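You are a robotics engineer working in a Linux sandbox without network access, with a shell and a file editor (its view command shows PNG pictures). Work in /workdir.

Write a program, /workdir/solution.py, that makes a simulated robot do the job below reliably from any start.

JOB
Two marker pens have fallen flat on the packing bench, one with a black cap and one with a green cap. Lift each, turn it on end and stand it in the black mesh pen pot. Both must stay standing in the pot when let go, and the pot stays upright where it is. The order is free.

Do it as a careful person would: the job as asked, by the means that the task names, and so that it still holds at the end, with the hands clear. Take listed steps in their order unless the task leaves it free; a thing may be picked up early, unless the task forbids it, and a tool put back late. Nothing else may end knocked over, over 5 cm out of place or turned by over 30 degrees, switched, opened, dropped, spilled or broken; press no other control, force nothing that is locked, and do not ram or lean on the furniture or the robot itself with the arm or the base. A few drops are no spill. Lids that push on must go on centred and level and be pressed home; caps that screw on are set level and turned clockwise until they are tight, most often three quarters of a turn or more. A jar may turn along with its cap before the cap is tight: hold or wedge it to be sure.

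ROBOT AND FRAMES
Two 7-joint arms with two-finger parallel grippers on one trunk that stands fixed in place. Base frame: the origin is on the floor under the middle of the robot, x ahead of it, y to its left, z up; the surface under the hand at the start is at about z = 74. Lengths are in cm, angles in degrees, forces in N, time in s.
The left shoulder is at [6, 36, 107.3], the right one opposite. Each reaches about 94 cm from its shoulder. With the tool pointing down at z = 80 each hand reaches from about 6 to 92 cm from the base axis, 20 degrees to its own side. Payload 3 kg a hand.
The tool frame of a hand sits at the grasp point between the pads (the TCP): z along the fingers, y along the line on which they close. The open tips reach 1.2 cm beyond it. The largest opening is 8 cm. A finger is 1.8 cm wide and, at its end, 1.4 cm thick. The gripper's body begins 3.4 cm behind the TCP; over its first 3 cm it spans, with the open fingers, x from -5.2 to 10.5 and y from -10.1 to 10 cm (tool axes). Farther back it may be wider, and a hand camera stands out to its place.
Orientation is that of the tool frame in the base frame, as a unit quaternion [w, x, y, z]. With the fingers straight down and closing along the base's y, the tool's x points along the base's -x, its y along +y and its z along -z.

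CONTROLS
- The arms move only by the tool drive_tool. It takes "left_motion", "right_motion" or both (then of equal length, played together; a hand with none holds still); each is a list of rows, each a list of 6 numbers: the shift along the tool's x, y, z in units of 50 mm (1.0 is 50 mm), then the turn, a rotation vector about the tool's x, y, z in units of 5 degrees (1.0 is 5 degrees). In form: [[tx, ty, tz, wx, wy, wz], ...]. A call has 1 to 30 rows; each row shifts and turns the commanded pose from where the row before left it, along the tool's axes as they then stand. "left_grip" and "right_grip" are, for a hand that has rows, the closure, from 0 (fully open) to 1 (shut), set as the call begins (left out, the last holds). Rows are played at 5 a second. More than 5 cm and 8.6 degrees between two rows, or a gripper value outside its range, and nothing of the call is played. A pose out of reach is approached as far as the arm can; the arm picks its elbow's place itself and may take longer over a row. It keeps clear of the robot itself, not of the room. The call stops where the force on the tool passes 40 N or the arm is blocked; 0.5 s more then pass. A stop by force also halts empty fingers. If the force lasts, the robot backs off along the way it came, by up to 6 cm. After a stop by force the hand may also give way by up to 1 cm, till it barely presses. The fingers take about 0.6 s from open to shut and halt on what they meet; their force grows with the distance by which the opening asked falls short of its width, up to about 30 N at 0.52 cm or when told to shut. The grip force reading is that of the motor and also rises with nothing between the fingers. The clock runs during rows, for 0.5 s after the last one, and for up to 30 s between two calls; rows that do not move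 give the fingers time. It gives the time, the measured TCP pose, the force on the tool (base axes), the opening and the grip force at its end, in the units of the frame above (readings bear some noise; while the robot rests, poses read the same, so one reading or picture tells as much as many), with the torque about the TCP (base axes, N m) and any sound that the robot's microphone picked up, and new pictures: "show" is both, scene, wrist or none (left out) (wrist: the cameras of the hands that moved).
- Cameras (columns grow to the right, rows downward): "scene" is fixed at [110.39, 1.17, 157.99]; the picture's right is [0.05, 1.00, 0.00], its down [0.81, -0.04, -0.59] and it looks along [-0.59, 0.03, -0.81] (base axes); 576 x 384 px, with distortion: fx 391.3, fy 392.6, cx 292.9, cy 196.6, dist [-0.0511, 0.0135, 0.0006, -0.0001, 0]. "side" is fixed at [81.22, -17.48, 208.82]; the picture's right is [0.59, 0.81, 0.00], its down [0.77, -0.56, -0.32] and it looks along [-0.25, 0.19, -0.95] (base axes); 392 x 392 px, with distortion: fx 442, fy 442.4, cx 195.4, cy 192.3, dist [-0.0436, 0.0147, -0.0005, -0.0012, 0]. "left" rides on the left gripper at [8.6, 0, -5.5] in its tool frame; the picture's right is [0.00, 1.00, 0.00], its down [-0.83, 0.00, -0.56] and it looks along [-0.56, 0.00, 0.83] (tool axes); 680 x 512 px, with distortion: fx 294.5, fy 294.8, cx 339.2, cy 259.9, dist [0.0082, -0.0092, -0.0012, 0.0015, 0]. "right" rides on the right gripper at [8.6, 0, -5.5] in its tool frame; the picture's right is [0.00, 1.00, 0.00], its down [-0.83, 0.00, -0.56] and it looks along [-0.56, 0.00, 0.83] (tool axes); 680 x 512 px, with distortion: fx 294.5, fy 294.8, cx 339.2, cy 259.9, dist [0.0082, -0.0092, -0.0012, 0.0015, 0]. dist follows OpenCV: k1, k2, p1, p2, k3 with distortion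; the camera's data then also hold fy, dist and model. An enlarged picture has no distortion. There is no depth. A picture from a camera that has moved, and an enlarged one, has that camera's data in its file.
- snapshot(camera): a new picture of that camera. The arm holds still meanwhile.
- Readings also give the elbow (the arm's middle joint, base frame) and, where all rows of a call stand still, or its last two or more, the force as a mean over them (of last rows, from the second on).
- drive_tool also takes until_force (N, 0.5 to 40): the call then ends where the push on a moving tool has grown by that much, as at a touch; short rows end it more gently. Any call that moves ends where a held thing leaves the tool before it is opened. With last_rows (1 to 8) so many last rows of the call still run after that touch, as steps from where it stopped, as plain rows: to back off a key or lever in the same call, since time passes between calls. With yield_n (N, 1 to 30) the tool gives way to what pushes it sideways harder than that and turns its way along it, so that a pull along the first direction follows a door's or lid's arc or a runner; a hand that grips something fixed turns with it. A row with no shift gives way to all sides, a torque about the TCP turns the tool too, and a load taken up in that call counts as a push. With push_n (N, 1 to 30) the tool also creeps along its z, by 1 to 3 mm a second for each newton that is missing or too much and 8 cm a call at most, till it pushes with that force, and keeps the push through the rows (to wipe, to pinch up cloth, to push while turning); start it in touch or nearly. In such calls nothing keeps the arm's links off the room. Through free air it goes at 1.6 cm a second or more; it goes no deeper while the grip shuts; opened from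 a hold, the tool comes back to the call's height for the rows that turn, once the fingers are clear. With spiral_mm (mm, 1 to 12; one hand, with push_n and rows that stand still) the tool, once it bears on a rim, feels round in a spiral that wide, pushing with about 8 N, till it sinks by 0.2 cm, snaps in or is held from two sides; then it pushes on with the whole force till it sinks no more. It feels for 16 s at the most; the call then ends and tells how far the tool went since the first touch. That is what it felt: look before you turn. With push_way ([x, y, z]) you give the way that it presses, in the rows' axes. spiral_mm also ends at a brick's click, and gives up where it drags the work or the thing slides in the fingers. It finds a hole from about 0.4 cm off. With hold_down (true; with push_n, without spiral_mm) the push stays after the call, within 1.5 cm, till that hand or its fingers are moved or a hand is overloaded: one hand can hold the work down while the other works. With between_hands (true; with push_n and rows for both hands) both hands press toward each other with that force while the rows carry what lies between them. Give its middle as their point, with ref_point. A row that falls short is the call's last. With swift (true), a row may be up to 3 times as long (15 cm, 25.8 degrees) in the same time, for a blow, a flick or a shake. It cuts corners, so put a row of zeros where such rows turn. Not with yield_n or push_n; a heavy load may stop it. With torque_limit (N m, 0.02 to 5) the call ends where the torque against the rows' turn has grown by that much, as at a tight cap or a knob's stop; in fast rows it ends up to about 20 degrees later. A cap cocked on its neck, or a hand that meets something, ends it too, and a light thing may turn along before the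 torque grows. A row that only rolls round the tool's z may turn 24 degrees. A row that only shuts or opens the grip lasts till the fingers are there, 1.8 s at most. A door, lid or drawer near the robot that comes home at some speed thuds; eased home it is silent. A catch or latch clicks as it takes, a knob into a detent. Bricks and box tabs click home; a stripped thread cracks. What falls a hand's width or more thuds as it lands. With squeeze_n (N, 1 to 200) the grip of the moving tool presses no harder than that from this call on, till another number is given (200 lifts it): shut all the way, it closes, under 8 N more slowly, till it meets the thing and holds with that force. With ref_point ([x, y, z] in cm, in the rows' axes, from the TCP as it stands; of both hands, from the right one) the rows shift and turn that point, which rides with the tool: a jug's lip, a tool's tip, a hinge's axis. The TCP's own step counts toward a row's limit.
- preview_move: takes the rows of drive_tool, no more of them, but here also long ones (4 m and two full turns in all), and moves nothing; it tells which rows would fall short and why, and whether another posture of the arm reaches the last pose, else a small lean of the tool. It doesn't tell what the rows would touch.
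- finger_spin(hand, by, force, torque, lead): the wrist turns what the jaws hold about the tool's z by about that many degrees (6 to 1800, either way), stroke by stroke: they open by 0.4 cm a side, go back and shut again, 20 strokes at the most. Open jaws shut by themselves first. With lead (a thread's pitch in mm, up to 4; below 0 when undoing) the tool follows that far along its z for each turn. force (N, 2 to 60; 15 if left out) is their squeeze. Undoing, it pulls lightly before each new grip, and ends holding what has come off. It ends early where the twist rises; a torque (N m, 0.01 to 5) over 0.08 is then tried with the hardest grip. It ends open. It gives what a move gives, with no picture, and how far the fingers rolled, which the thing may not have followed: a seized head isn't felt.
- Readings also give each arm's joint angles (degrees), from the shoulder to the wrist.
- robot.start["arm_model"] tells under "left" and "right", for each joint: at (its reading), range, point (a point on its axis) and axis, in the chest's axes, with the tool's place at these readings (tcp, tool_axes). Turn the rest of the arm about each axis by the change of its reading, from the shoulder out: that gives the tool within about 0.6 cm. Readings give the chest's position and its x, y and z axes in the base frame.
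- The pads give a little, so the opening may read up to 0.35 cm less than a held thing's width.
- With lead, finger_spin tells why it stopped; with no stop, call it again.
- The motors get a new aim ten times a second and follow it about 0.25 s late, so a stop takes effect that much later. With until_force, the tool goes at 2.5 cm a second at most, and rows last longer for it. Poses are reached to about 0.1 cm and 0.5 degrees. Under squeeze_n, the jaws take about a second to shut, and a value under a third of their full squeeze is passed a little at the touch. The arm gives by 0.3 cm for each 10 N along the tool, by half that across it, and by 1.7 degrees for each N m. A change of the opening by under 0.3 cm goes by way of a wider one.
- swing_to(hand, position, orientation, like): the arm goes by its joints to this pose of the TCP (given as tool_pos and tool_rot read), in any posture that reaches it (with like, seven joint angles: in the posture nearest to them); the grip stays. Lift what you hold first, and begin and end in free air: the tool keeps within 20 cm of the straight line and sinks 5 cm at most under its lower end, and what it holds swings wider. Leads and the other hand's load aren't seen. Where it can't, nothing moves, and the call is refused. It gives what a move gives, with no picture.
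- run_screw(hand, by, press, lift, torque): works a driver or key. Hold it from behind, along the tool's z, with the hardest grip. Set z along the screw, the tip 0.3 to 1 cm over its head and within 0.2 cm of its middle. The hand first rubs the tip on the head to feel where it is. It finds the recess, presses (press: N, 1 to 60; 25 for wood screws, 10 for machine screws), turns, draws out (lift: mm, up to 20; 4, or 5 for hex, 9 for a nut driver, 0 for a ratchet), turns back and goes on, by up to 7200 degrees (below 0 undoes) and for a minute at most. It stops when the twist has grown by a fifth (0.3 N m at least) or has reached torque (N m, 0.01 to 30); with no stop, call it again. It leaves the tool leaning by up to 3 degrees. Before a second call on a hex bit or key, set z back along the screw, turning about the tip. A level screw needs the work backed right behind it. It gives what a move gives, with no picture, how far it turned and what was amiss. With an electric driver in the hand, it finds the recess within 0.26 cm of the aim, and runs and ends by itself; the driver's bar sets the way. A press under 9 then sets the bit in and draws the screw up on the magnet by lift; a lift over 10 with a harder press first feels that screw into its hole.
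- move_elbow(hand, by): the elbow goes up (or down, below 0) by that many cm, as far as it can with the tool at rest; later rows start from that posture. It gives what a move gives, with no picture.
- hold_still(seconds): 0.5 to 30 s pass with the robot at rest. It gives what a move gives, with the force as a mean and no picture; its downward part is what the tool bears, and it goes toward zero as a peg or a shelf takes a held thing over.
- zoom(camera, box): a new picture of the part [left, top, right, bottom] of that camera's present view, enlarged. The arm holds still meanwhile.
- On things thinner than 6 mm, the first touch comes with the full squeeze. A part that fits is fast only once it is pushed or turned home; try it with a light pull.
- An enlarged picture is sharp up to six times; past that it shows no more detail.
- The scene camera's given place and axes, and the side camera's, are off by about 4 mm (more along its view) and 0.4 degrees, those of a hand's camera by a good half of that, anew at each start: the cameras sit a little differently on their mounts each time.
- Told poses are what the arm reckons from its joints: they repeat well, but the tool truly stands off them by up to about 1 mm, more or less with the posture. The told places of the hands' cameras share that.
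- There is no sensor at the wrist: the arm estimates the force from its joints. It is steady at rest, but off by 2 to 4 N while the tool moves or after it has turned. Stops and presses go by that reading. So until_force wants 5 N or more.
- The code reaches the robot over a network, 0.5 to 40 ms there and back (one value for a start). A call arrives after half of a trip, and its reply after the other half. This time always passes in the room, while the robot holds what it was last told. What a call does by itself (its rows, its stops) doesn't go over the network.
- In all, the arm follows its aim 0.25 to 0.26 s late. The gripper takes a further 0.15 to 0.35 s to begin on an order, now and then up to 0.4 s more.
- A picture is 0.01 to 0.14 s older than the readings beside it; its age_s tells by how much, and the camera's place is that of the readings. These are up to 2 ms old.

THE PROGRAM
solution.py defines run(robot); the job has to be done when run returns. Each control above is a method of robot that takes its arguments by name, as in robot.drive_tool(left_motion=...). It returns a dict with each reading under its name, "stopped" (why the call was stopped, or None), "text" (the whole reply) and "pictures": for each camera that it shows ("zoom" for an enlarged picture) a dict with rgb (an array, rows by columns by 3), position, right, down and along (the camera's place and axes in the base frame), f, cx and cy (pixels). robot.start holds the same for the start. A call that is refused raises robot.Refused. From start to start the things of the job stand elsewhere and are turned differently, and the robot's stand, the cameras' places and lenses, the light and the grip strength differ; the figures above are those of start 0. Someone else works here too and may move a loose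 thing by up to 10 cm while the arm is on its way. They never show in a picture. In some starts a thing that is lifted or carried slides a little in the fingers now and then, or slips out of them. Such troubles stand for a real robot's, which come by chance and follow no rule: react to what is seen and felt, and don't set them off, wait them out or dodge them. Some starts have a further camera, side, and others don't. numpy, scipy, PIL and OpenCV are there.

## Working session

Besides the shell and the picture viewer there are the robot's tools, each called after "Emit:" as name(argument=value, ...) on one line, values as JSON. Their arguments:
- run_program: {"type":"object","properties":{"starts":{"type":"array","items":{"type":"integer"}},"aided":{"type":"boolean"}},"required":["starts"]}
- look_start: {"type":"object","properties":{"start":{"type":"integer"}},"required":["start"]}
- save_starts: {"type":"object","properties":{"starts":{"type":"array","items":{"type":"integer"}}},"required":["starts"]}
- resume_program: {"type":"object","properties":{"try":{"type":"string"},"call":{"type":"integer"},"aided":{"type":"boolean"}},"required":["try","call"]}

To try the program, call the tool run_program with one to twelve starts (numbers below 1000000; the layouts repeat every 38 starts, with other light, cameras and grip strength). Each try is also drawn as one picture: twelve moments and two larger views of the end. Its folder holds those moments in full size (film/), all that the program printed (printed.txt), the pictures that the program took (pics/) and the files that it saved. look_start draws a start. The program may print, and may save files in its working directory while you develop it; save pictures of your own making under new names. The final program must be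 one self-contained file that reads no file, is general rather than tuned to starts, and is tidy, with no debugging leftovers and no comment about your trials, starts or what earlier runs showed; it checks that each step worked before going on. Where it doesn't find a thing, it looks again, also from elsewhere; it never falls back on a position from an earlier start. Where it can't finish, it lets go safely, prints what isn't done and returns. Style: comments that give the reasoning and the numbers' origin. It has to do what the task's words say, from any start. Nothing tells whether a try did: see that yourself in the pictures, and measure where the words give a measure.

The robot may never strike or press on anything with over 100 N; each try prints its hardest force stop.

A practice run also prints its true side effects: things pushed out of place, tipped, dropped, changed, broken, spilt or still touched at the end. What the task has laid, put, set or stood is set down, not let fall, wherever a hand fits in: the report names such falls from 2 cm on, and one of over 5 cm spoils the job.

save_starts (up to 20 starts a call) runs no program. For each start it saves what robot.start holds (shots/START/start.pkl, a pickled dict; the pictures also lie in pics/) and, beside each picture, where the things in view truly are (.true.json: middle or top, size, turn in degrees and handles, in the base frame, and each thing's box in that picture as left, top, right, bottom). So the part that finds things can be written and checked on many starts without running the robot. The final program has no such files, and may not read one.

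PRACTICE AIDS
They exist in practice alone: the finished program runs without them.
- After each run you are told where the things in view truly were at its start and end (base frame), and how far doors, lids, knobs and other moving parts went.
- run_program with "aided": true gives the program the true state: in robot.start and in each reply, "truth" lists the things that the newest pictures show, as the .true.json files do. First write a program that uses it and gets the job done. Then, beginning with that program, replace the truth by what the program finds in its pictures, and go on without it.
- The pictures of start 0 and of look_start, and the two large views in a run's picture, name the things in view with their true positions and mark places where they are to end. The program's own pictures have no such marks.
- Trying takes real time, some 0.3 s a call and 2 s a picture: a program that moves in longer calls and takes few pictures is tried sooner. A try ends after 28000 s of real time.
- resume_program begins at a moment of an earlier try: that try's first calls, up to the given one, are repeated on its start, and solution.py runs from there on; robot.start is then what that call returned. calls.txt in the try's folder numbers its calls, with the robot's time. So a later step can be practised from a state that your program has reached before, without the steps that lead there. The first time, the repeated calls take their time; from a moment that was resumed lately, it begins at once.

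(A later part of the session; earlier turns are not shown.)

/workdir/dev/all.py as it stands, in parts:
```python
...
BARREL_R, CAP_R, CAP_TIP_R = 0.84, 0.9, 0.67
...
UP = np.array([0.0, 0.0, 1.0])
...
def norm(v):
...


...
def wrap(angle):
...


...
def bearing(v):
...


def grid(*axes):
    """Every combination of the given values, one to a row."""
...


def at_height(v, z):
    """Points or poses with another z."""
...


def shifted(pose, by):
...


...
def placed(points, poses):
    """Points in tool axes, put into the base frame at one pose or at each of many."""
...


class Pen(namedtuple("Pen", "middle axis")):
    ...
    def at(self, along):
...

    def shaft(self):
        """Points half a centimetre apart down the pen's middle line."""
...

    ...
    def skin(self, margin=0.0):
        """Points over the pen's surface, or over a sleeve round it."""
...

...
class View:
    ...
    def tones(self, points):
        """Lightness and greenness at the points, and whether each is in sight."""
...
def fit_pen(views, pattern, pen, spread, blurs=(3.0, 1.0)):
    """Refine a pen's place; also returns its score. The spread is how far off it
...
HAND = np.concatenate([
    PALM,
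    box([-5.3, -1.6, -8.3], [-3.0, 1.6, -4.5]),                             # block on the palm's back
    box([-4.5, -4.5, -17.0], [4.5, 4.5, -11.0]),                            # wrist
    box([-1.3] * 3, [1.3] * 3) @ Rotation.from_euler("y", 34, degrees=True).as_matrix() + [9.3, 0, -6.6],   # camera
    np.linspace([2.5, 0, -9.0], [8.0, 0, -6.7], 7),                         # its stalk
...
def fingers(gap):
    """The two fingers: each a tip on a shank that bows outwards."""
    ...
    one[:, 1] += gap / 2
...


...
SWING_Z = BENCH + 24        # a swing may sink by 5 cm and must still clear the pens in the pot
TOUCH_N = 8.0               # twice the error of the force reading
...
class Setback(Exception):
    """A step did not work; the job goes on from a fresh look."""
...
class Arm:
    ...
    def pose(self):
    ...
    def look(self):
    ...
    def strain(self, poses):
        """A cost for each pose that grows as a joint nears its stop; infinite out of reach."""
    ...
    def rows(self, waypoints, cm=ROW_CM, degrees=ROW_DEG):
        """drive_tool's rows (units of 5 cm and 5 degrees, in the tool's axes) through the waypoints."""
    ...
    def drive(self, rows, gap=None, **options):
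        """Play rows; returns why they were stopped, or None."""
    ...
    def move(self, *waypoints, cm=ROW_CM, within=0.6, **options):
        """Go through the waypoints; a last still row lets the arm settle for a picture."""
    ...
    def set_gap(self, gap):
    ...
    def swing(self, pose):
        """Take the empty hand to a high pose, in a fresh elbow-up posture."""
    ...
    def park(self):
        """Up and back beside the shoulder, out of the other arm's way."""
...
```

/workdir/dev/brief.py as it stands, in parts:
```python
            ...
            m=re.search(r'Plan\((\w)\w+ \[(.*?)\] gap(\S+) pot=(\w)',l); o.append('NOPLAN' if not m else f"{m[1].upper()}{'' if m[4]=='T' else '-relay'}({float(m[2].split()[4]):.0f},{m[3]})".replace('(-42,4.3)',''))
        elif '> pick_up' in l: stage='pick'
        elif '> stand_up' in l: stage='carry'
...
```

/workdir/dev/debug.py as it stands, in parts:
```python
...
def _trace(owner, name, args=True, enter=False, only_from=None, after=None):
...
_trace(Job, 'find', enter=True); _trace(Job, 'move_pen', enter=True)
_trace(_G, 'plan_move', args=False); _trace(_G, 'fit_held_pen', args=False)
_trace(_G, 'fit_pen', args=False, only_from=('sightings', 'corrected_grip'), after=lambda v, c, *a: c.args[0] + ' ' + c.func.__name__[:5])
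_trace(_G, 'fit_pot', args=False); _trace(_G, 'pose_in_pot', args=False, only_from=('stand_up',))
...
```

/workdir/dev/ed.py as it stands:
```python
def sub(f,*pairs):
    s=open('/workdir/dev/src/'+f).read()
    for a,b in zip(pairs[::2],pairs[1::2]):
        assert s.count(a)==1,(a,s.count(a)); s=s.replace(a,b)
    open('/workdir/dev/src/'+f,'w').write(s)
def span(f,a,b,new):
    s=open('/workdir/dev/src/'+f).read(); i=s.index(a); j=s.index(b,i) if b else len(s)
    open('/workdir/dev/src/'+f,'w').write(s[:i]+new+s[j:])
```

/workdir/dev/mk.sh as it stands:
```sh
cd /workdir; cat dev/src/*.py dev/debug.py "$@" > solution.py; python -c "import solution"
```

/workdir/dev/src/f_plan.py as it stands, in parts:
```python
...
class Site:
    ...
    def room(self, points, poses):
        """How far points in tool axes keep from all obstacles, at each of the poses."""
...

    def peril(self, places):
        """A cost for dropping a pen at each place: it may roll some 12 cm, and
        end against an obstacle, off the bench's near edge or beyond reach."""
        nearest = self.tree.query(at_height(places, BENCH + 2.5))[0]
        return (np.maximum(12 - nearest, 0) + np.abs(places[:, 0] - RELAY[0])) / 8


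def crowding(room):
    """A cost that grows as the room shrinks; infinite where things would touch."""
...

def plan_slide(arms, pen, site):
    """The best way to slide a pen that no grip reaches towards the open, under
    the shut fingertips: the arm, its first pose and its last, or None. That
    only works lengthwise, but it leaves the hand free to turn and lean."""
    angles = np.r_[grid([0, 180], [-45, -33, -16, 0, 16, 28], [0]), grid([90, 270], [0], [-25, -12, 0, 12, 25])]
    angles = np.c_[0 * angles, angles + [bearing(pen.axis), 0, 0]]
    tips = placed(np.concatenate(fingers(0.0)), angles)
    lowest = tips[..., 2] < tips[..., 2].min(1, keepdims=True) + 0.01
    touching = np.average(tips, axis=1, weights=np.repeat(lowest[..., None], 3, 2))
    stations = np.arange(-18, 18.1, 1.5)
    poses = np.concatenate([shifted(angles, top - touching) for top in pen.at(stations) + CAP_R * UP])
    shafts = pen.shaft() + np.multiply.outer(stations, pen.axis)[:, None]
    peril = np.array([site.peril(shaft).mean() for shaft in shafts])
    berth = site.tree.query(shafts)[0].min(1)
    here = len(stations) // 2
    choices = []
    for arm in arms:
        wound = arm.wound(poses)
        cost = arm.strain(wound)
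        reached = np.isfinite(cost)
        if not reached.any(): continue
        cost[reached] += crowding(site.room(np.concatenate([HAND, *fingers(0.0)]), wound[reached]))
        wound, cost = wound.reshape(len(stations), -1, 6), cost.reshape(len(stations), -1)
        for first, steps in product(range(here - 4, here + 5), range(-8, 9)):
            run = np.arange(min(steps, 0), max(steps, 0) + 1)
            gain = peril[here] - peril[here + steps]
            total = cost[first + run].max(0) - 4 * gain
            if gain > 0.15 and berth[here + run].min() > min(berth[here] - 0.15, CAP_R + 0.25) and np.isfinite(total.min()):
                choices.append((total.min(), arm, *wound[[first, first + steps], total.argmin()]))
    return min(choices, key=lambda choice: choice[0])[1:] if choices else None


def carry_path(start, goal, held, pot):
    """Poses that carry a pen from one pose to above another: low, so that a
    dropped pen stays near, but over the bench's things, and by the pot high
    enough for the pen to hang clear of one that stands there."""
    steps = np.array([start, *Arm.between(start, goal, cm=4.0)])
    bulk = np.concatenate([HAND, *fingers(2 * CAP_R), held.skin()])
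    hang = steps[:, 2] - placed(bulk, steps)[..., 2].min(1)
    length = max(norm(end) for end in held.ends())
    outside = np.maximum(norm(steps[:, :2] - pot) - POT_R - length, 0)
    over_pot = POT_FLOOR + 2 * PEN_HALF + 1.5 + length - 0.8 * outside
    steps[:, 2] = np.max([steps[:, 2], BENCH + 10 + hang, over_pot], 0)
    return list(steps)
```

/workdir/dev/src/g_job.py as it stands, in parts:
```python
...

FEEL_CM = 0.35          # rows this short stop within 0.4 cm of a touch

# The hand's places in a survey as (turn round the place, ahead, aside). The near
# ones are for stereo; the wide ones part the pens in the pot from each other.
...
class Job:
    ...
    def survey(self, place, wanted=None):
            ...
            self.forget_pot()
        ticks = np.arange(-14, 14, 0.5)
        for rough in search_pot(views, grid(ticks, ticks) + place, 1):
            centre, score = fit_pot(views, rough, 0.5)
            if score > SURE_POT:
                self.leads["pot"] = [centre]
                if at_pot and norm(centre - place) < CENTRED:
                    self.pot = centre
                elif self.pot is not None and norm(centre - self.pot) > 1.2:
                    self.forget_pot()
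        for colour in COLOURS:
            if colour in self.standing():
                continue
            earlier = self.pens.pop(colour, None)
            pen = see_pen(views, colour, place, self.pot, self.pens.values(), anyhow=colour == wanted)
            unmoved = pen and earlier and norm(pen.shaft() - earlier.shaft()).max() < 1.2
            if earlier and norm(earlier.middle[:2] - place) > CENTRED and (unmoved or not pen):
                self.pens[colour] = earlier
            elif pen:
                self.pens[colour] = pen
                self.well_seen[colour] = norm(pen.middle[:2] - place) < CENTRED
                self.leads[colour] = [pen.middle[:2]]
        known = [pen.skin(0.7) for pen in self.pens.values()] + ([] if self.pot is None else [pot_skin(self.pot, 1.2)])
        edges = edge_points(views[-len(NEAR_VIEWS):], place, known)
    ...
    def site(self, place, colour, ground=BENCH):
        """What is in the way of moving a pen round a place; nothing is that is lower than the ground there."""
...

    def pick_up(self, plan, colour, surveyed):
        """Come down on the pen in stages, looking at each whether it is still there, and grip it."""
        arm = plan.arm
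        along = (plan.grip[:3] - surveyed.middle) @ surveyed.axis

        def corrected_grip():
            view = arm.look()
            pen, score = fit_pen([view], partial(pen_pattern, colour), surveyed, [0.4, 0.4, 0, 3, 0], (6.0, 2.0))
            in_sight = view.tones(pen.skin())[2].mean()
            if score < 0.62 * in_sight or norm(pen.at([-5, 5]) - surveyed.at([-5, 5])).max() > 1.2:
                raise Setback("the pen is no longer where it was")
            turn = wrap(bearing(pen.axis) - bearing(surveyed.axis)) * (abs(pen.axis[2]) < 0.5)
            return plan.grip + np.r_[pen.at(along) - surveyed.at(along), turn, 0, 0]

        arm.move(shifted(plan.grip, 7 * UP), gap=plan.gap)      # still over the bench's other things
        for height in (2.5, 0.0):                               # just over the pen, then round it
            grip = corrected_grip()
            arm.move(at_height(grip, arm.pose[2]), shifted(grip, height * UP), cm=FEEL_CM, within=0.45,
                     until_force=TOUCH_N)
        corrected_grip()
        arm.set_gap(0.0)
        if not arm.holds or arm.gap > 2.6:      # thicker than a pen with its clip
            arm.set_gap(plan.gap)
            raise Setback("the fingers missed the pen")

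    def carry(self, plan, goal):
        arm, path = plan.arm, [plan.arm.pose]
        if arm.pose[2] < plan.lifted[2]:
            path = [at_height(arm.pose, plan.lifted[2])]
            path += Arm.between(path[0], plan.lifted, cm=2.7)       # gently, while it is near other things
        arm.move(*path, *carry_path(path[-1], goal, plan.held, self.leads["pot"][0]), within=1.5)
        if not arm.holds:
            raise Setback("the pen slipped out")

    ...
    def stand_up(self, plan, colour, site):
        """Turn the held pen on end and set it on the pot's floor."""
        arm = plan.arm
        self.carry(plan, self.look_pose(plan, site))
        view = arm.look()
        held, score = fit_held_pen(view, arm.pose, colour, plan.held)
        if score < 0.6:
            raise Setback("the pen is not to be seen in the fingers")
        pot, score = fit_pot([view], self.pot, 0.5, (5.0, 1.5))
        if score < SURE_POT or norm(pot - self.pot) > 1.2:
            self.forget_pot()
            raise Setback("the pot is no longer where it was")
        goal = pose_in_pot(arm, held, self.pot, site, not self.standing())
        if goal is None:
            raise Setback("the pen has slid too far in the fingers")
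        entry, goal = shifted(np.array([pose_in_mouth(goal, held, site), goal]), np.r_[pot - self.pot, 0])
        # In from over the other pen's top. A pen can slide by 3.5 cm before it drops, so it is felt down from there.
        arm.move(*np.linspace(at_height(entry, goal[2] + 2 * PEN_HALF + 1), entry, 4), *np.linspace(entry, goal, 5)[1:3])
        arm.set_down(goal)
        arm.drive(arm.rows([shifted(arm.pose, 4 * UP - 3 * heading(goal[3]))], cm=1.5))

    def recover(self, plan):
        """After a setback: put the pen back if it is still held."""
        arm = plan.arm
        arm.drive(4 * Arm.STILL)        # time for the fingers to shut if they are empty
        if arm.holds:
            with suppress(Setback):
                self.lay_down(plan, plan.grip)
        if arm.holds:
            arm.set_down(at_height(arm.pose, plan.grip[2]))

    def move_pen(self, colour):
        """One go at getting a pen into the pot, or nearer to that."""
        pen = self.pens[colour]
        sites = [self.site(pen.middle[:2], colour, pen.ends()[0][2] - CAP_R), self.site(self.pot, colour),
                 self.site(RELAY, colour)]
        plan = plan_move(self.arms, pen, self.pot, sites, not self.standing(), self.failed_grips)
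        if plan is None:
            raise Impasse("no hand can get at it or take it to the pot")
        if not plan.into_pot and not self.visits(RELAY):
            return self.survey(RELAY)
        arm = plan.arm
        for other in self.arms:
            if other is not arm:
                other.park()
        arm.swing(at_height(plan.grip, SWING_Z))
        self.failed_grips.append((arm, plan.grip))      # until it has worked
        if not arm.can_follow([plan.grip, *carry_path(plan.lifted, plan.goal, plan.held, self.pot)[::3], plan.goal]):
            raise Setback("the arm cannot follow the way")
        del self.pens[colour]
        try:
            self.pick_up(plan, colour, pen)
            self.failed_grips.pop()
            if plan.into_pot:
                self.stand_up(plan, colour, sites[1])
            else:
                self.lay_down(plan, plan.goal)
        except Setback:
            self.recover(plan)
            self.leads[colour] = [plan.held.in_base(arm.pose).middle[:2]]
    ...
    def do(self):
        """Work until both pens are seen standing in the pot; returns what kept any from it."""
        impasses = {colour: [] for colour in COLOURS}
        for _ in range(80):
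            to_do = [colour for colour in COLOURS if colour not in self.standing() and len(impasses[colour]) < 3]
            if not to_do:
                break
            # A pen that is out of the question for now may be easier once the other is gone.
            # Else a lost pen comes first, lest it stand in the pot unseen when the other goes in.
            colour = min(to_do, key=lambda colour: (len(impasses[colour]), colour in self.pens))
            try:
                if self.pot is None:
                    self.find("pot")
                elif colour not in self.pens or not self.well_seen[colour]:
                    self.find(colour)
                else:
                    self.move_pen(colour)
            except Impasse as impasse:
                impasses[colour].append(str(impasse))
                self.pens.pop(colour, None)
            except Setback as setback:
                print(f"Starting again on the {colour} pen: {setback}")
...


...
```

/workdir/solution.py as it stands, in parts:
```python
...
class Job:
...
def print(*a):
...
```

View /workdir/dev/m2.png

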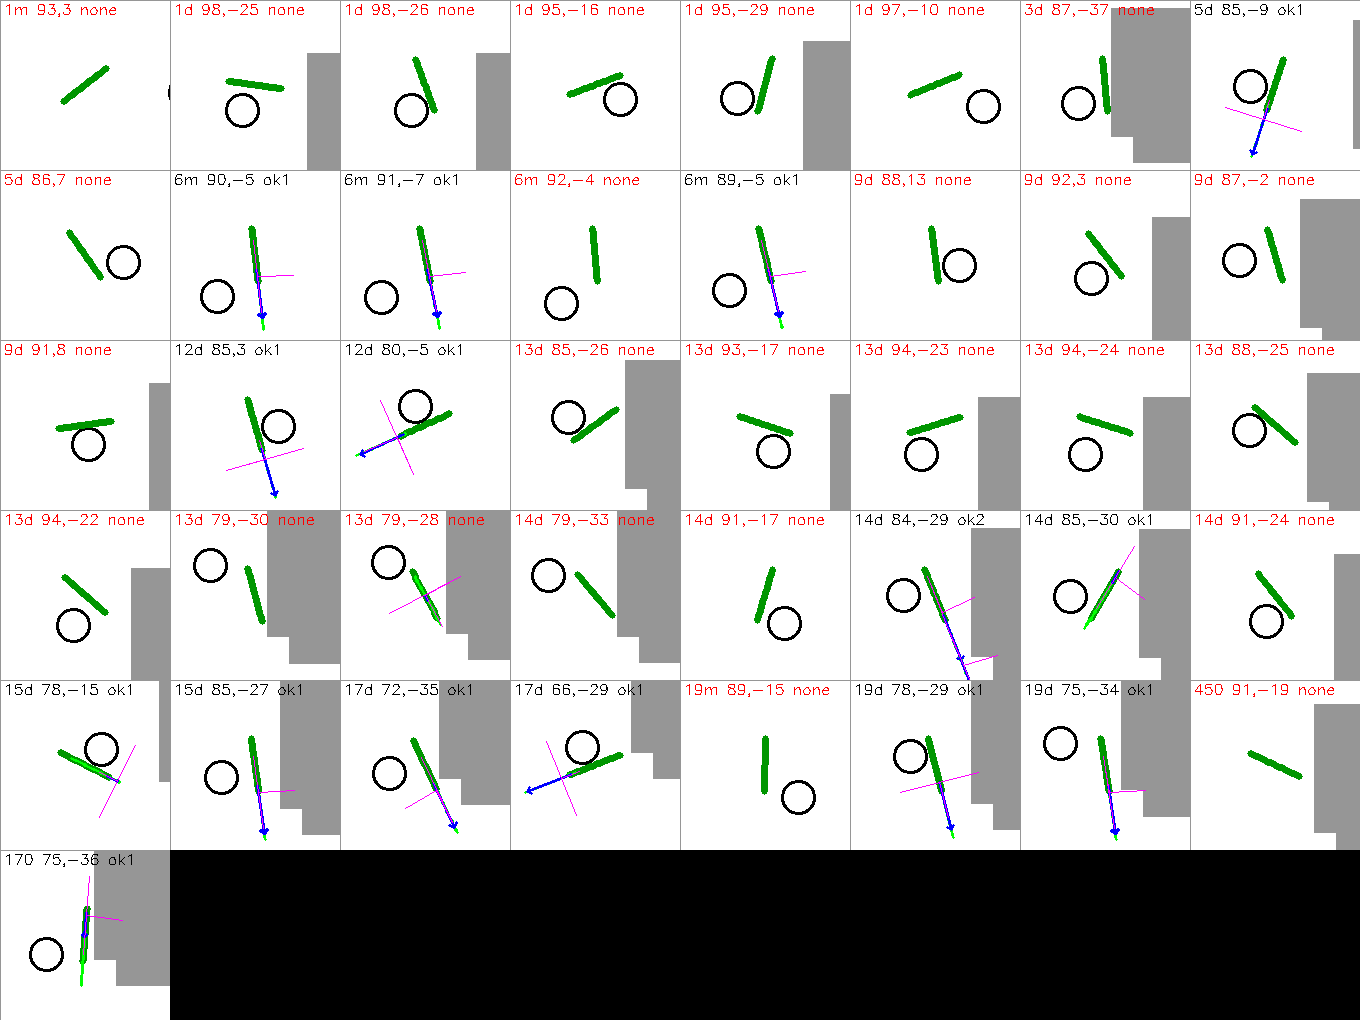

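```bash
cd /workdir/dev && python - <<'E'
from ed import *
span('f_plan.py','def plan_slide','def carry_path','')
s=open('src/f_plan.py').read().rstrip('\n')+'''


def plan_slide(arms, pen, site):
    """The best way to slide a flat pen lengthwise towards the open, under the shut
    fingertips: the arm, its first pose and its last; None if there is none.
    Unlike a grip, this leaves the hand free to turn and lean away from obstacles."""
    angles = grid([0], [0], [0], bearing(pen.axis) + np.arange(0, 360, 15), [-42, -30, -15, 0, 25], [-22, 0, 22])
    bulk = np.concatenate([HAND, *fingers(0.0)])
    soles = [tips[tips[:, 2] < tips[:, 2].min() + 0.1] for tips in placed(np.concatenate(fingers(0.0)), angles)]
    # A corner of a fingertip soon slips off the round pen; an edge across it does not.
    slippery = 2.0 * np.array([np.ptp(sole @ np.cross(UP, pen.axis)) < 1 for sole in soles])
    over_middle = shifted(angles, pen.middle + CAP_R * UP - [sole.mean(0) for sole in soles])
    shifts = np.outer(np.arange(-12, 13) * 1.5, pen.axis)
    poses = np.concatenate([shifted(over_middle, shift) for shift in shifts])
    shafts = pen.shaft() + shifts[:, None]
    peril, berth = [site.peril(shaft).mean() for shaft in shafts], site.tree.query(shafts)[0].min(1)
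    here = len(shifts) // 2
    choices = []
    for arm in arms:
        wound = arm.wound(poses)
        cost = arm.strain(wound)
        for i in np.flatnonzero(np.isfinite(cost)):
            cost[i] += crowding(site.room(bulk, wound[i]))
        wound, cost = wound.reshape(len(shifts), -1, 6), cost.reshape(len(shifts), -1) + slippery
        for first, steps in product(range(here - 4, here + 5), range(-8, 9)):      # from anywhere on the pen, by up to 12 cm
            run = np.arange(min(steps, 0), max(steps, 0) + 1)
            gain = peril[here] - peril[here + steps]
            free = berth[here + run].min() > min(berth[here] - 0.15, CAP_R + 0.25)
            total = cost[first + run].max(0) - 4 * gain
            if free and gain > 0.15 and np.isfinite(total.min()):
                choices.append((total.min(), arm, *wound[[first, first + steps], total.argmin()]))
    return min(choices, key=lambda choice: choice[0])[1:] if choices else None


'''
open('src/f_plan.py','w').write(s)
span('g_job.py','    def pick_up','    def carry(','''    def go_over(self, arm, pose):
        """Take a hand high over a pose, with the other one parked."""
        for other in self.arms:
            if other is not arm:
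                other.park()
        arm.swing(at_height(pose, SWING_Z))

    @staticmethod
    def approach(arm, pose, gap, colour, surveyed):
        """Come down to a pose at a pen in stages, looking at each whether the pen is still there."""
        along = (pose[:3] - surveyed.middle) @ surveyed.axis

        def corrected_pose():
            view = arm.look()
            pen, score = fit_pen([view], partial(pen_pattern, colour), surveyed, [0.4, 0.4, 0, 3, 0], (6.0, 2.0))
            in_sight = view.tones(pen.skin())[2].mean()
            if score < 0.62 * in_sight or norm(pen.at([-5, 5]) - surveyed.at([-5, 5])).max() > 1.2:
                raise Setback("the pen is no longer where it was")
            turn = wrap(bearing(pen.axis) - bearing(surveyed.axis)) * (abs(pen.axis[2]) < 0.5)
            return pose + np.r_[pen.at(along) - surveyed.at(along), turn, 0, 0]

        arm.move(shifted(pose, 7 * UP), gap=gap)        # still over the bench's other things
        for height in (2.5, 0.0):                       # just over the pen, then at it
            target = corrected_pose()
            arm.move(at_height(target, arm.pose[2]), shifted(target, height * UP), cm=FEEL_CM, within=0.45,
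                     until_force=TOUCH_N)
        corrected_pose()

    def pick_up(self, plan, colour, pen):
        arm = plan.arm
        self.approach(arm, plan.grip, plan.gap, colour, pen)
        arm.set_gap(0.0)
        if not arm.holds or arm.gap > 2.6:      # thicker than a pen with its clip
            arm.set_gap(plan.gap)
            raise Setback("the fingers missed the pen")

    def slide(self, colour, arm, first, last):
        """Press lightly on a pen and draw it along; the next survey tells how far it came."""
        pen = self.pens.pop(colour)
        self.go_over(arm, first)
        self.approach(arm, shifted(first, 0.5 * UP), 0.0, colour, pen)
        if arm.drive(arm.rows([shifted(arm.pose, -UP)], cm=0.1), until_force=TOUCH_N):
            pressed = shifted(arm.pose, -0.25 * UP)     # 8 N, as the arm gives by 0.3 cm for 10 N
            arm.drive(arm.rows([pressed, pressed + last - first], cm=FEEL_CM), until_force=2 * TOUCH_N)
            self.leads[colour] = [pen.middle[:2] + (arm.pose - pressed)[:2]]

''')
sub('g_job.py','''        if plan is None:
            raise''','''        if plan is None:
            if abs(pen.axis[2]) < 0.05 and (stroke := plan_slide(self.arms, pen, sites[0])):
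                self.slide(colour, *stroke)
            raise''','''        for other in self.arms:
            if other is not arm:
                other.park()
        arm.swing(at_height(plan.grip, SWING_Z))
''','''        self.go_over(arm, plan.grip)
''','len(impasses[colour]) < 3','len(impasses[colour]) < 5')
s=open('debug.py').read()
s=s.replace("'corrected_grip'","'corrected_pose'").replace("_trace(_G, 'plan_move', args=False)","_trace(Job, 'slide', enter=True); _trace(_G, 'plan_slide', args=False); _trace(_G, 'plan_move', args=False)"); open('debug.py','w').write(s)
s=open('brief.py').read().replace("        elif '> pick_up' in l","        elif '> slide' in l: stage='slide'; o.append('SLIDE')\n        elif '> pick_up' in l"); open('brief.py','w').write(s)
E
time python t_push.py; tail -5 ../runs/011_start17/calls.txt; grep -n "plan_move\|PRINT" ../runs/011_start17/log.txt | tail -8 | cut -c1-120; cat x_once.py
```

```text
Counter({'ok1': 23, 'none': 16, 'ok2': 2})
192 282.4 s drive_tool
193 282.4 s snapshot
194 283.8 s drive_tool
195 283.8 s snapshot
196 288.4 s swing_to
138: 112.7   plan_move  -> Plan(left [  69.91   16.64   75.69 -168.68  -42.      0.  ] gap4.3 pot=True [ 70.45 -26.56  8
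163: 138.8 PRINT Starting again on the black pen: stopped in row 7 (left hand): the held thing left the tool
201: 170.7   plan_move  -> Plan(right [ 78.34 -11.81  75.4   86.53   0.     0.  ] gap4.3 pot=False [59.   0.  75.4 90.  
214: 186.5   plan_move  -> Plan(right [ 78.34 -11.81  75.4   86.53   0.     0.  ] gap4.3 pot=False [59.   0.  75.4 90.  
246: 224.8   plan_move  -> Plan(left [ 59.05  -4.36  75.69 -89.89 -42.     0.  ] gap4.3 pot=True [ 70.49 -26.84  85.78 -
295: 269.5   plan_move  -> None [0.7s] 
310: 283.8   plan_move  -> None [0.6s] 
313: 288.4 PRINT Not done: the green pen does not stand in the pot; no hand can get at it or take it to the pot.
_fp = fit_pot; _n = [0]
def fit_pot(views, *a):
    r = _fp(views, *a)
    if len(views) == 1 and not _n[0]:
        _n[0] = 1; return r[0] + 3, r[1]
    return r
real	2m45.866s
user	5m18.255s
sys	0m1.555s
```

```bash
cd /workdir && cat > dev/x_resume.py <<'E'
_init = Job.__init__
def _init2(self, robot):
    now = robot.start; robot.start = pickle.loads(__import__('zlib').decompress(__import__('base64').b64decode(_START)))
    _init(self, robot)
    for arm in self.arms: arm.readings = now
Job.__init__ = _init2
E
cat > dev/mkres.sh <<'E'
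cd /workdir; python -c "
import zlib,base64,sys
print('_START=',repr(base64.b64encode(zlib.compress(open('shots/$1/start.pkl','rb').read()))))" > dev/x_start.py; sh dev/mk.sh dev/x_start.py dev/x_resume.py
E
sh dev/mkres.sh 17; ls -la solution.py
```

```text
-rw-r--r-- 1 agent agent 2565139 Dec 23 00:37 solution.py
```

Emit:
resume_program(try="011_start17", call=196, aided=true)

```text
start 17: the program ran to its end; ended at 1497 s after 605 calls; force stops 0; side effects: none; picture: runs/017_start17/film.png
truly, at the start (base frame, cm): marker pen middle [74.1, 17.6, 74.9], turned -169.0 degrees; pot of pens top [70.2, -26.2, 74.4], turned -94.0 degrees; marker pen middle [54.2, -42.9, 74.9], turned -158.0 degrees; pen pot middle [70.2, -26.2, 78.9], turned -94.0 degrees; tare button middle [65.5, -62.0, 77.7], slid to -0.0 (shut 0.0, open 0.3); parcel scale middle [81.7, -54.5, 77.0], turned -90.0 degrees
truly, at the end (base frame, cm): marker pen middle [70.6, -26.6, 81.1], turned 103.0 degrees; pot of pens top [70.2, -26.5, 74.4], turned -94.0 degrees; marker pen middle [75.0, -36.1, 74.9], turned -4.0 degrees; tare button middle [65.5, -62.0, 77.7], slid to -0.0 (shut 0.0, open 0.3); small box lid middle [70.9, 52.6, 79.5], turned to -0.0 degrees (shut 0.0, open 125.0); small box middle [73.1, 52.5, 77.5], turned -92.0 degrees
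truly, parts that move: tare button slides from 0 (shut) to 3 (open) mm: -0 at the start, -0 to -0 on the way, -0 at the end; small box lid turns from 0 (shut) to 125 (open) degrees: -0 at the start, -0 to -0 on the way, -0 at the end
Not done: the green pen does not stand in the pot; no hand can get at it or take it to the pot.
```

```bash
cd /workdir && python dev/brief.py '017*'; grep "> survey\|> find\|plan_\|! \|survey ->" runs/017_start17/log.txt | sed 's/||.*//' | cut -c1-170 | head -60
```

```text
017_start17 s s NOPLAN SLIDE moved s NOPLAN SLIDE moved s NOPLAN SLIDE moved s NOPLAN SLIDE moved s NOPLAN SLIDE moved s NOPLAN SLIDE moved s NOPLAN SLIDE moved s NOPLAN SLIDE moved s NOPLAN SLIDE moved s NOPLAN SLIDE moved s NOPLAN SLIDE moved s NOPLAN SLIDE moved s NOPLAN SLIDE moved s NOPLAN SLIDE moved s NOPLAN SLIDE moved s NOPLAN SLIDE moved s NOPLAN SLIDE moved s NOPLAN SLIDE moved s NOPLAN SLIDE moved s NOPLAN SLIDE moved s NOPLAN SLIDE moved s NOPLAN SLIDE moved s NOPLAN SLIDE moved s NOPLAN SLIDE moved s NOPLAN SLIDE moved s NOPLAN SLIDE moved s NOPLAN SLIDE moved s NOPLAN SLIDE moved s NOPLAN S
   0.0 > find pot
   0.0   > survey [ 70.4 -26.6] pot
 304.7   survey -> None [6.4s] #0 pot [ 70.2  -26.59] greenPen([ 75.09 -36.11  74.9 ] yaw-4 rise0) blackPen([ 70.49 -26.71  81.47] yaw161 rise90) standing ['black'] 
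 304.7 > find green
 304.7   > survey [ 75.09 -36.11] green
 317.5   survey -> None [1.5s] #1 pot [ 70.2  -26.59] blackPen([ 70.49 -26.71  81.47] yaw161 rise90) greenPen([ 74.98 -36.1   74.9 ] yaw-4 rise0) standing ['black'] 
 317.5   plan_move  -> None [0.7s] 
 317.5   plan_slide  -> (right, [ 69.64 -36.22  77.66  40.79  25.   -22.  ], [ 59.17 -35.45  77.66  40.79  25.   -22.  ]) [10.0s] 
 336.9   ! slide Setback('the pen is no longer where it was')
 336.9 ! move_pen Setback('the pen is no longer where it was')
 336.9 > find green
 336.9   > survey [ 74.98 -36.1 ] green
 346.6   survey -> None [1.5s] #2 pot [ 70.2  -26.59] blackPen([ 70.49 -26.71  81.47] yaw161 rise90) greenPen([ 75.01 -36.11  74.9 ] yaw-4 rise0) standing ['black'] 
 346.6   plan_move  -> None [0.7s] 
 346.6   plan_slide  -> (right, [ 80.99 -36.57  77.    70.62   0.     0.  ], [ 72.02 -35.88  77.    70.62   0.     0.  ]) [9.6s] 
 361.7   ! slide Setback('the pen is no longer where it was')
 361.7 ! move_pen Setback('the pen is no longer where it was')
 361.7 > find green
 361.7   > survey [ 75.01 -36.11] green
 371.8   survey -> None [1.5s] #3 pot [ 70.2  -26.59] blackPen([ 70.49 -26.71  81.47] yaw161 rise90) greenPen([ 74.96 -36.1   74.9 ] yaw-4 rise0) standing ['black'] 
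 371.8   plan_move  -> None [0.7s] 
 371.8   plan_slide  -> (right, [ 69.62 -36.24  77.66  40.99  25.   -22.  ], [ 59.15 -35.51  77.66  40.99  25.   -22.  ]) [10.2s] 
 391.3   ! slide Setback('the pen is no longer where it was')
 391.3 ! move_pen Setback('the pen is no longer where it was')
 391.3 > find green
 391.3   > survey [ 74.96 -36.1 ] green
 400.8   survey -> None [1.5s] #4 pot [ 70.2  -26.59] blackPen([ 70.49 -26.71  81.47] yaw161 rise90) greenPen([ 74.98 -36.1   74.9 ] yaw-4 rise0) standing ['black'] 
 400.8   plan_move  -> None [0.7s] 
 400.8   plan_slide  -> (right, [ 69.64 -36.21  77.66  40.72  25.   -22.  ], [ 59.17 -35.43  77.66  40.72  25.   -22.  ]) [11.0s] 
 421.2   ! slide Setback('the pen is no longer where it was')
 421.2 ! move_pen Setback('the pen is no longer where it was')
 421.2 > find green
 421.2   > survey [ 74.98 -36.1 ] green
 430.7   survey -> None [1.5s] #5 pot [ 70.2  -26.59] blackPen([ 70.49 -26.71  81.47] yaw161 rise90) greenPen([ 75.  -36.1  74.9] yaw-4 rise0) standing ['black'] 
 430.7   plan_move  -> None [0.7s] 
 430.7   plan_slide  -> (right, [ 80.98 -36.55  77.    70.67   0.     0.  ], [ 72.01 -35.87  77.    70.67   0.     0.  ]) [9.5s] 
 445.7   ! slide Setback('the pen is no longer where it was')
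 445.7 ! move_pen Setback('the pen is no longer where it was')
 445.7 > find green
 445.7   > survey [ 75.  -36.1] green
 456.1   survey -> None [1.5s] #6 pot [ 70.2  -26.59] blackPen([ 70.49 -26.71  81.47] yaw161 rise90) greenPen([ 74.95 -36.11  74.9 ] yaw-4 rise0) standing ['black'] 
 456.1   plan_move  -> None [0.8s] 
 456.1   plan_slide  -> (right, [ 69.61 -36.25  77.66  40.94  25.   -22.  ], [ 59.14 -35.5   77.66  40.94  25.   -22.  ]) [12.5s] 
 478.1   ! slide Setback('the pen is no longer where it was')
 478.1 ! move_pen Setback('the pen is no longer where it was')
 478.1 > find green
 478.1   > survey [ 74.95 -36.11] green
 487.9   survey -> None [1.6s] #7 pot [ 70.2  -26.59] blackPen([ 70.49 -26.71  81.47] yaw161 rise90) greenPen([ 74.98 -36.09  74.9 ] yaw-4 rise0) standing ['black'] 
 487.9   plan_move  -> None [0.7s] 
 487.9   plan_slide  -> (right, [ 79.47 -36.43  77.    70.77   0.     0.  ], [ 71.99 -35.87  77.    70.77   0.     0.  ]) [9.8s] 
 503.8   ! slide Setback('the pen is no longer where it was')
 503.8 ! move_pen Setback('the pen is no longer where it was')
 503.8 > find green
 503.8   > survey [ 74.98 -36.09] green
 513.2   survey -> None [1.5s] #8 pot [ 70.2  -26.59] blackPen([ 70.49 -26.71  81.47] yaw161 rise90) greenPen([ 75.03 -36.11  74.9 ] yaw-4 rise0) standing ['black'] 
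 513.2   plan_move  -> None [0.7s] 
 513.2   plan_slide  -> (right, [ 69.04 -35.65  77.    40.6    0.     0.  ], [ 57.08 -34.73  77.    40.6    0.     0.  ]) [10.1s] 
 534.5   ! slide Setback('the pen is no longer where it was')
 534.5 ! move_pen Setback('the pen is no longer where it was')
 534.5 > find green
```

```bash
cd /workdir && sed -n '/> slide/,/! slide/p' runs/017_start17/log.txt | grep -v "\. " | cut -c1-110 | head -24; cd dev; python show.py 017_start17 3 480 10 11 12 16 17 18
```

```text
 333.3       look 10 mar[70.6, -26.6, 81.1]y103t90 mar[75.0, -36.1, 74.9]y-4t0 pen[70.2, -26.5, 78.9]y-94t0
 333.3     fit_pen  -> (Pen([ 75.06 -35.85  74.9 ] yaw-3 rise0), 0.81) [0.1s] green pen_p
 336.9       look 11 mar[70.6, -26.6, 81.1]y103t90 mar[75.0, -36.1, 74.9]y-4t0 pen[70.2, -26.5, 78.9]y-94t0
 336.9     fit_pen  -> (Pen([ 74.99 -35.94  74.9 ] yaw-4 rise0), 0.38) [0.1s] green pen_p
 336.9   ! slide Setback('the pen is no longer where it was')
 361.7       look 16 mar[70.6, -26.6, 81.1]y103t90 mar[75.0, -36.1, 74.9]y-4t0 pen[70.2, -26.5, 78.9]y-94t0
 361.7     fit_pen  -> (Pen([ 74.98 -35.78  74.9 ] yaw-2 rise0), 0.36) [0.1s] green pen_p
 361.7   ! slide Setback('the pen is no longer where it was')
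 387.6       look 21 mar[70.6, -26.6, 81.1]y103t90 mar[75.0, -36.1, 74.9]y-4t0 pen[70.2, -26.5, 78.9]y-94t0
 391.3       look 22 mar[70.6, -26.6, 81.1]y103t90 mar[75.0, -36.1, 74.9]y-4t0 pen[70.2, -26.5, 78.9]y-94t0
 391.3     fit_pen  -> (Pen([ 74.96 -35.96  74.9 ] yaw-4 rise0), 0.32) [0.1s] green pen_p
 391.3   ! slide Setback('the pen is no longer where it was')
 417.6       look 27 mar[70.6, -26.6, 81.1]y103t90 mar[75.0, -36.1, 74.9]y-4t0 pen[70.2, -26.5, 78.9]y-94t0
 417.6     fit_pen  -> (Pen([ 75.07 -35.84  74.9 ] yaw-3 rise0), 0.79) [0.1s] green pen_p
 421.2       look 28 mar[70.6, -26.6, 81.1]y103t90 mar[75.0, -36.1, 74.9]y-4t0 pen[70.2, -26.5, 78.9]y-94t0
 421.2     fit_pen  -> (Pen([ 75.01 -35.96  74.9 ] yaw-4 rise0), 0.36) [0.1s] green pen_p
 421.2   ! slide Setback('the pen is no longer where it was')
 445.7       look 33 mar[70.6, -26.6, 81.1]y103t90 mar[75.0, -36.1, 74.9]y-4t0 pen[70.2, -26.5, 78.9]y-94t0
 445.7     fit_pen  -> (Pen([ 74.93 -35.79  74.9 ] yaw-2 rise0), 0.36) [0.1s] green pen_p
 445.7   ! slide Setback('the pen is no longer where it was')
 474.5       look 38 mar[70.6, -26.6, 81.1]y103t90 mar[75.0, -36.1, 74.9]y-4t0 pen[70.2, -26.5, 78.9]y-94t0
 474.5     fit_pen  -> (Pen([ 75.06 -35.89  74.9 ] yaw-3 rise0), 0.86) [0.1s] green pen_p
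 478.1       look 39 mar[70.6, -26.6, 81.1]y103t90 mar[75.0, -36.1, 74.9]y-4t0 pen[70.2, -26.5, 78.9]y-94t0
 478.1   ! slide Setback('the pen is no longer where it was')
```

View /workdir/dev/m1.png

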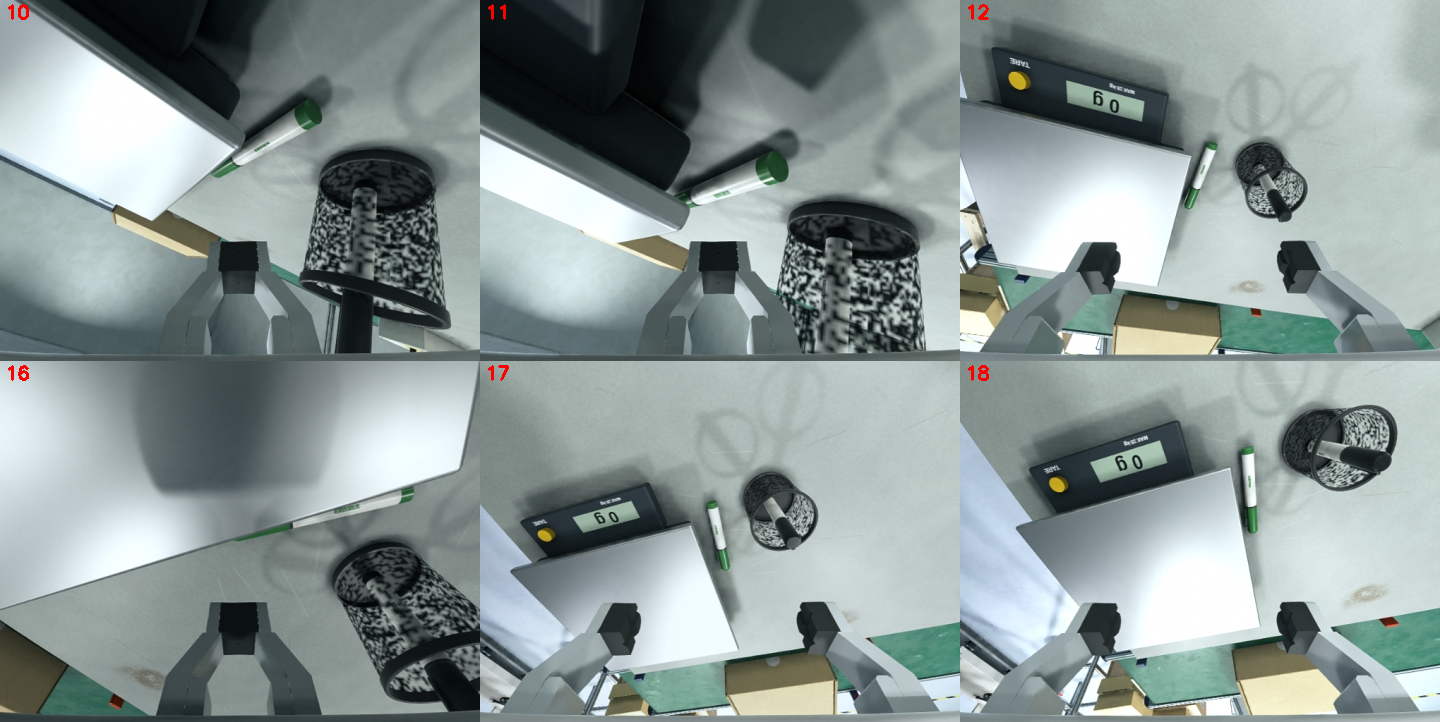

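```bash
cd /workdir/dev && python - <<'E'
from ed import *
sub('f_plan.py','''    def peril(self''','''    def hides(self, pen, eye):
        """Whether obstacles hide a good part of a pen from a camera."""
        return np.mean(self.tree.query(np.linspace(eye, pen.shaft(), 40))[0].min(0) < 0.5) > 0.15

    def peril(self''','slippery = 2.0 *','slippery = 3.0 *')
span('g_job.py','    def approach','        arm.set_gap(0.0)','''    def approach(arm, pose, gap, colour, surveyed, site):
        """Come down to a pose at a pen in stages, looking at each whether the pen is still there."""
        along = (pose[:3] - surveyed.middle) @ surveyed.axis

        def corrected(target):
            view = arm.look()
            pen, score = fit_pen([view], partial(pen_pattern, colour), surveyed, [0.4, 0.4, 0, 3, 0], (6.0, 2.0))
            in_sight = view.tones(pen.skin())[2].mean()
            if score >= 0.62 * in_sight and norm(pen.at([-5, 5]) - surveyed.at([-5, 5])).max() < MOVED:
                turn = wrap(bearing(pen.axis) - bearing(surveyed.axis)) * (abs(pen.axis[2]) < 0.5)
                return pose + np.r_[pen.at(along) - surveyed.at(along), turn, 0, 0]
            if site.hides(surveyed, view.position):
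                return target
            raise Setback("the pen is no longer where it was")

        target = pose
        arm.move(shifted(pose, 7 * UP), gap=gap)        # still over the bench's other things
        for height in (2.5, 0.0):                       # just over the pen, then at it
            target = corrected(target)
            arm.move(at_height(target, arm.pose[2]), shifted(target, height * UP), cm=FEEL_CM, within=0.45,
                     until_force=TOUCH_N)
        corrected(target)

    def pick_up(self, plan, colour, pen, site):
        arm = plan.arm
        self.approach(arm, plan.grip, plan.gap, colour, pen, site)
''')
sub('g_job.py','def slide(self, colour, arm,','def slide(self, colour, site, arm,','0.0, colour, pen)','0.0, colour, pen, site)',
'''                self.slide(colour, *stroke)''','''                with suppress(Setback):
                    self.slide(colour, sites[0], *stroke)''','self.pick_up(plan, colour, pen)','self.pick_up(plan, colour, pen, sites[0])',
'''FEEL_CM = 0.35          # rows this short stop within 0.4 cm of a touch
''','''FEEL_CM = 0.35          # rows this short stop within 0.4 cm of a touch
MOVED = 1.2             # three times the most by which two sightings of a resting thing differ
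''','norm(centre - self.pot) > 1.2','norm(centre - self.pot) > MOVED','earlier.shaft()).max() < 1.2','earlier.shaft()).max() < MOVED','norm(pot - self.pot) > 1.2','norm(pot - self.pot) > MOVED')
E
sh mkres.sh 17
```

```text
(no output)
```

Emit:
resume_program(try="011_start17", call=196, aided=true)

```text
start 17: the program ran to its end; ended at 576 s after 160 calls; force stops 0; side effects: none; picture: runs/018_start17/film.png
truly, at the start (base frame, cm): marker pen middle [74.1, 17.6, 74.9], turned -169.0 degrees; pot of pens top [70.2, -26.2, 74.4], turned -94.0 degrees; marker pen middle [54.2, -42.9, 74.9], turned -158.0 degrees; pen pot middle [70.2, -26.2, 78.9], turned -94.0 degrees; tare button middle [65.5, -62.0, 77.7], slid to -0.0 (shut 0.0, open 0.3); parcel scale middle [81.7, -54.5, 77.0], turned -90.0 degrees
truly, at the end (base frame, cm): marker pen middle [70.6, -26.6, 81.1], turned 104.0 degrees; pot of pens top [70.2, -26.5, 74.4], turned -94.0 degrees; marker pen middle [68.5, -27.4, 81.1], turned 62.0 degrees; tare button middle [65.5, -62.0, 77.7], slid to -0.0 (shut 0.0, open 0.3); small box lid middle [70.9, 52.6, 79.5], turned to -0.0 degrees (shut 0.0, open 125.0); small box middle [73.1, 52.5, 77.5], turned -92.0 degrees
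truly, parts that move: tare button slides from 0 (shut) to 3 (open) mm: -0 at the start, -0 to -0 on the way, -0 at the end; small box lid turns from 0 (shut) to 125 (open) degrees: -0 at the start, -0 to -0 on the way, -0 at the end
Both pens stand in the pot.
```

```bash
cd /workdir && python dev/brief.py '018*'; sed -n '/> slide/,/! move_pen/p' runs/018_start17/log.txt | sed 's/ q \[[^]]*\]//' | cut -c1-150 | head -50
```

```text
018_start17 s s NOPLAN SLIDE s NOPLAN SLIDE s NOPLAN SLIDE touch@slide s NOPLAN SLIDE touch@slide s R-relay(0,4.3) s R-relay(0,4.3) s R s OK
 320.8   > slide green right [ 69.75 -35.29  77.44 115.8    0.   -22.  ] [ 68.26 -35.18  77.44 115.8    0.   -22.  ]
 337.7       . swing r 0 [69.76, -35.32, 97.98] gap 8.01 0.1 F [0.7, 0.3, 0.7]  
 339.0       . drive r 4 [69.79, -35.25, 85.0] gap 0.0 22.9 F [0.5, -1.7, 2.4]  
 339.0       look 10 mar[70.6, -26.6, 81.1]y103t90 mar[75.0, -36.1, 74.9]y-4t0 pen[70.2, -26.5, 78.9]y-94t0
 342.9       . drive r 16 [69.75, -35.3, 80.39] gap 0.0 22.2 F [0.9, 0.9, -0.5]  
 342.9       look 11 mar[70.6, -26.6, 81.1]y103t90 mar[75.0, -36.1, 74.9]y-4t0 pen[70.2, -26.5, 78.9]y-94t0
 345.6       . drive r 10 [69.77, -35.24, 78.06] gap 0.0 22.5 F [-2.5, 0.8, 1.8]  
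 345.6       look 12 mar[70.6, -26.6, 81.1]y103t90 mar[75.0, -36.1, 74.9]y-4t0 pen[70.2, -26.5, 78.9]y-94t0
 348.4       . drive r 11 [69.83, -35.25, 77.31] gap 0.0 22.9 F [-0.8, -0.2, 4.0]  
 348.4 ! move_pen Impasse('no hand can get at it or take it to the pot')
 359.4   > slide green right [ 69.02 -35.65  77.    40.53   0.     0.  ] [ 57.06 -34.71  77.    40.53   0.     0.  ]
 373.5       . swing r 0 [69.04, -35.67, 98.05] gap 8.01 0.0 F [-0.1, 1.8, -3.3]  
 374.8       . drive r 4 [68.98, -35.67, 84.39] gap 0.0 23.2 F [0.0, 2.9, -1.7]  
 374.8       look 17 mar[70.6, -26.6, 81.1]y103t90 mar[75.0, -36.1, 74.9]y-4t0 pen[70.2, -26.5, 78.9]y-94t0
 378.5       . drive r 15 [69.14, -35.48, 79.98] gap 0.0 22.8 F [0.0, -1.9, 0.0]  
 378.5       look 18 mar[70.6, -26.6, 81.1]y103t90 mar[75.0, -36.1, 74.9]y-4t0 pen[70.2, -26.5, 78.9]y-94t0
 381.1       . drive r 10 [69.06, -35.55, 77.57] gap 0.0 23.3 F [-0.7, 1.7, -1.1]  
 381.1       look 19 mar[70.6, -26.6, 81.1]y103t90 mar[75.0, -36.1, 74.9]y-4t0 pen[70.2, -26.5, 78.9]y-94t0
 384.0       . drive r 11 [69.12, -35.56, 76.89] gap 0.0 23.0 F [0.4, -1.8, 5.3]  
 384.0 ! move_pen Impasse('no hand can get at it or take it to the pot')
 393.6   > slide green right [ 78.69 -36.55  77.44  71.     0.   -22.  ] [ 75.7  -36.34  77.44  71.     0.   -22.  ]
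 409.1       . swing r 0 [78.67, -36.58, 97.98] gap 7.98 0.0 F [0.7, -1.0, 0.5]  
 410.4       . drive r 4 [78.66, -36.5, 84.96] gap 0.0 22.7 F [2.2, -2.6, 0.9]  
 410.4       look 24 mar[70.6, -26.6, 81.1]y103t90 mar[74.9, -36.1, 74.9]y-4t0 pen[70.2, -26.5, 78.9]y-94t0
 414.1       . drive r 15 [78.71, -36.56, 80.5] gap 0.0 23.0 F [-1.4, 0.9, -0.1]  
 414.1       look 25 mar[70.6, -26.6, 81.1]y103t90 mar[74.9, -36.1, 74.9]y-4t0 pen[70.2, -26.5, 78.9]y-94t0
 416.8       . drive r 10 [78.67, -36.59, 77.92] gap 0.0 22.5 F [1.1, -1.7, 1.0]  
 416.8       look 26 mar[70.6, -26.6, 81.1]y103t90 mar[74.9, -36.1, 74.9]y-4t0 pen[70.2, -26.5, 78.9]y-94t0
 419.8       . drive r 11 [78.72, -36.57, 77.42] gap 0.0 22.7 F [-0.5, 1.5, 0.8] stopped in row 11 (right hand): the force on the tool changed by as m
 422.3       . drive r 10 [75.86, -36.38, 77.4] gap 0.0 22.2 F [2.0, -0.5, 2.6]  
 422.3 ! move_pen Impasse('no hand can get at it or take it to the pot')
 432.2   > slide green right [ 66.85 -35.3   77.44 -79.08   0.    22.  ] [ 54.88 -34.45  77.44 -79.08   0.    22.  ]
 447.8       . swing r 0 [66.83, -35.3, 98.01] gap 7.98 0.0 F [-0.6, 3.6, -1.4]  
 449.2       . drive r 4 [66.88, -35.37, 84.96] gap 0.0 22.7 F [-2.3, 2.5, -3.3]  
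 449.2       look 31 mar[70.6, -26.6, 81.1]y103t90 mar[72.0, -35.9, 74.9]y-4t0 pen[70.2, -26.5, 78.9]y-94t0
 452.8       . drive r 15 [66.66, -35.25, 80.48] gap 0.0 23.0 F [3.9, 1.9, 1.7]  
 452.8       look 32 mar[70.6, -26.6, 81.1]y103t90 mar[72.0, -35.9, 74.9]y-4t0 pen[70.2, -26.5, 78.9]y-94t0
 455.5       . drive r 10 [66.77, -35.26, 77.94] gap 0.0 22.8 F [-3.0, -1.6, 0.8]  
 455.5       look 33 mar[70.6, -26.6, 81.1]y103t90 mar[72.0, -35.9, 74.9]y-4t0 pen[70.2, -26.5, 78.9]y-94t0
 458.6       . drive r 11 [66.79, -35.27, 77.3] gap 0.0 22.6 F [1.0, 1.0, 0.9] stopped in row 11 (right hand): the force on the tool changed by as muc
 465.1       . drive r 30 [56.97, -34.66, 77.3] gap 0.0 22.2 F [3.4, -2.0, 6.2]  
 466.8       . drive r 6 [54.89, -34.51, 77.3] gap 0.0 22.4 F [2.2, 1.2, 9.0]  
 466.8 ! move_pen Impasse('no hand can get at it or take it to the pot')
```

```bash
cd /workdir/dev && python - <<'E'
from ed import *
span('g_job.py','        if arm.drive(arm.rows([shifted(arm.pose, -UP)]','    def carry(','''        pressed = shifted(arm.pose, -UP)        # 0.5 cm too deep, which the give of arm and pads turns into some 8 N
        arm.drive(arm.rows([pressed, pressed, pressed + last - first], cm=FEEL_CM), until_force=2.5 * TOUCH_N)
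        self.leads[colour] = [pen.middle[:2] + (arm.pose - pressed)[:2]]

''')
E
cat > x_force_slide.py <<'E'
_pm = plan_move; _n = {}
def plan_move(arms, pen, pot, sites, empty, fg):
    _n[0] = _n.get(0, 0) + 1
    return None if _n[0] <= 3 else _pm(arms, pen, pot, sites, empty, fg)
E
sh mk.sh dev/x_force_slide.py
```

```text
(no output)
```

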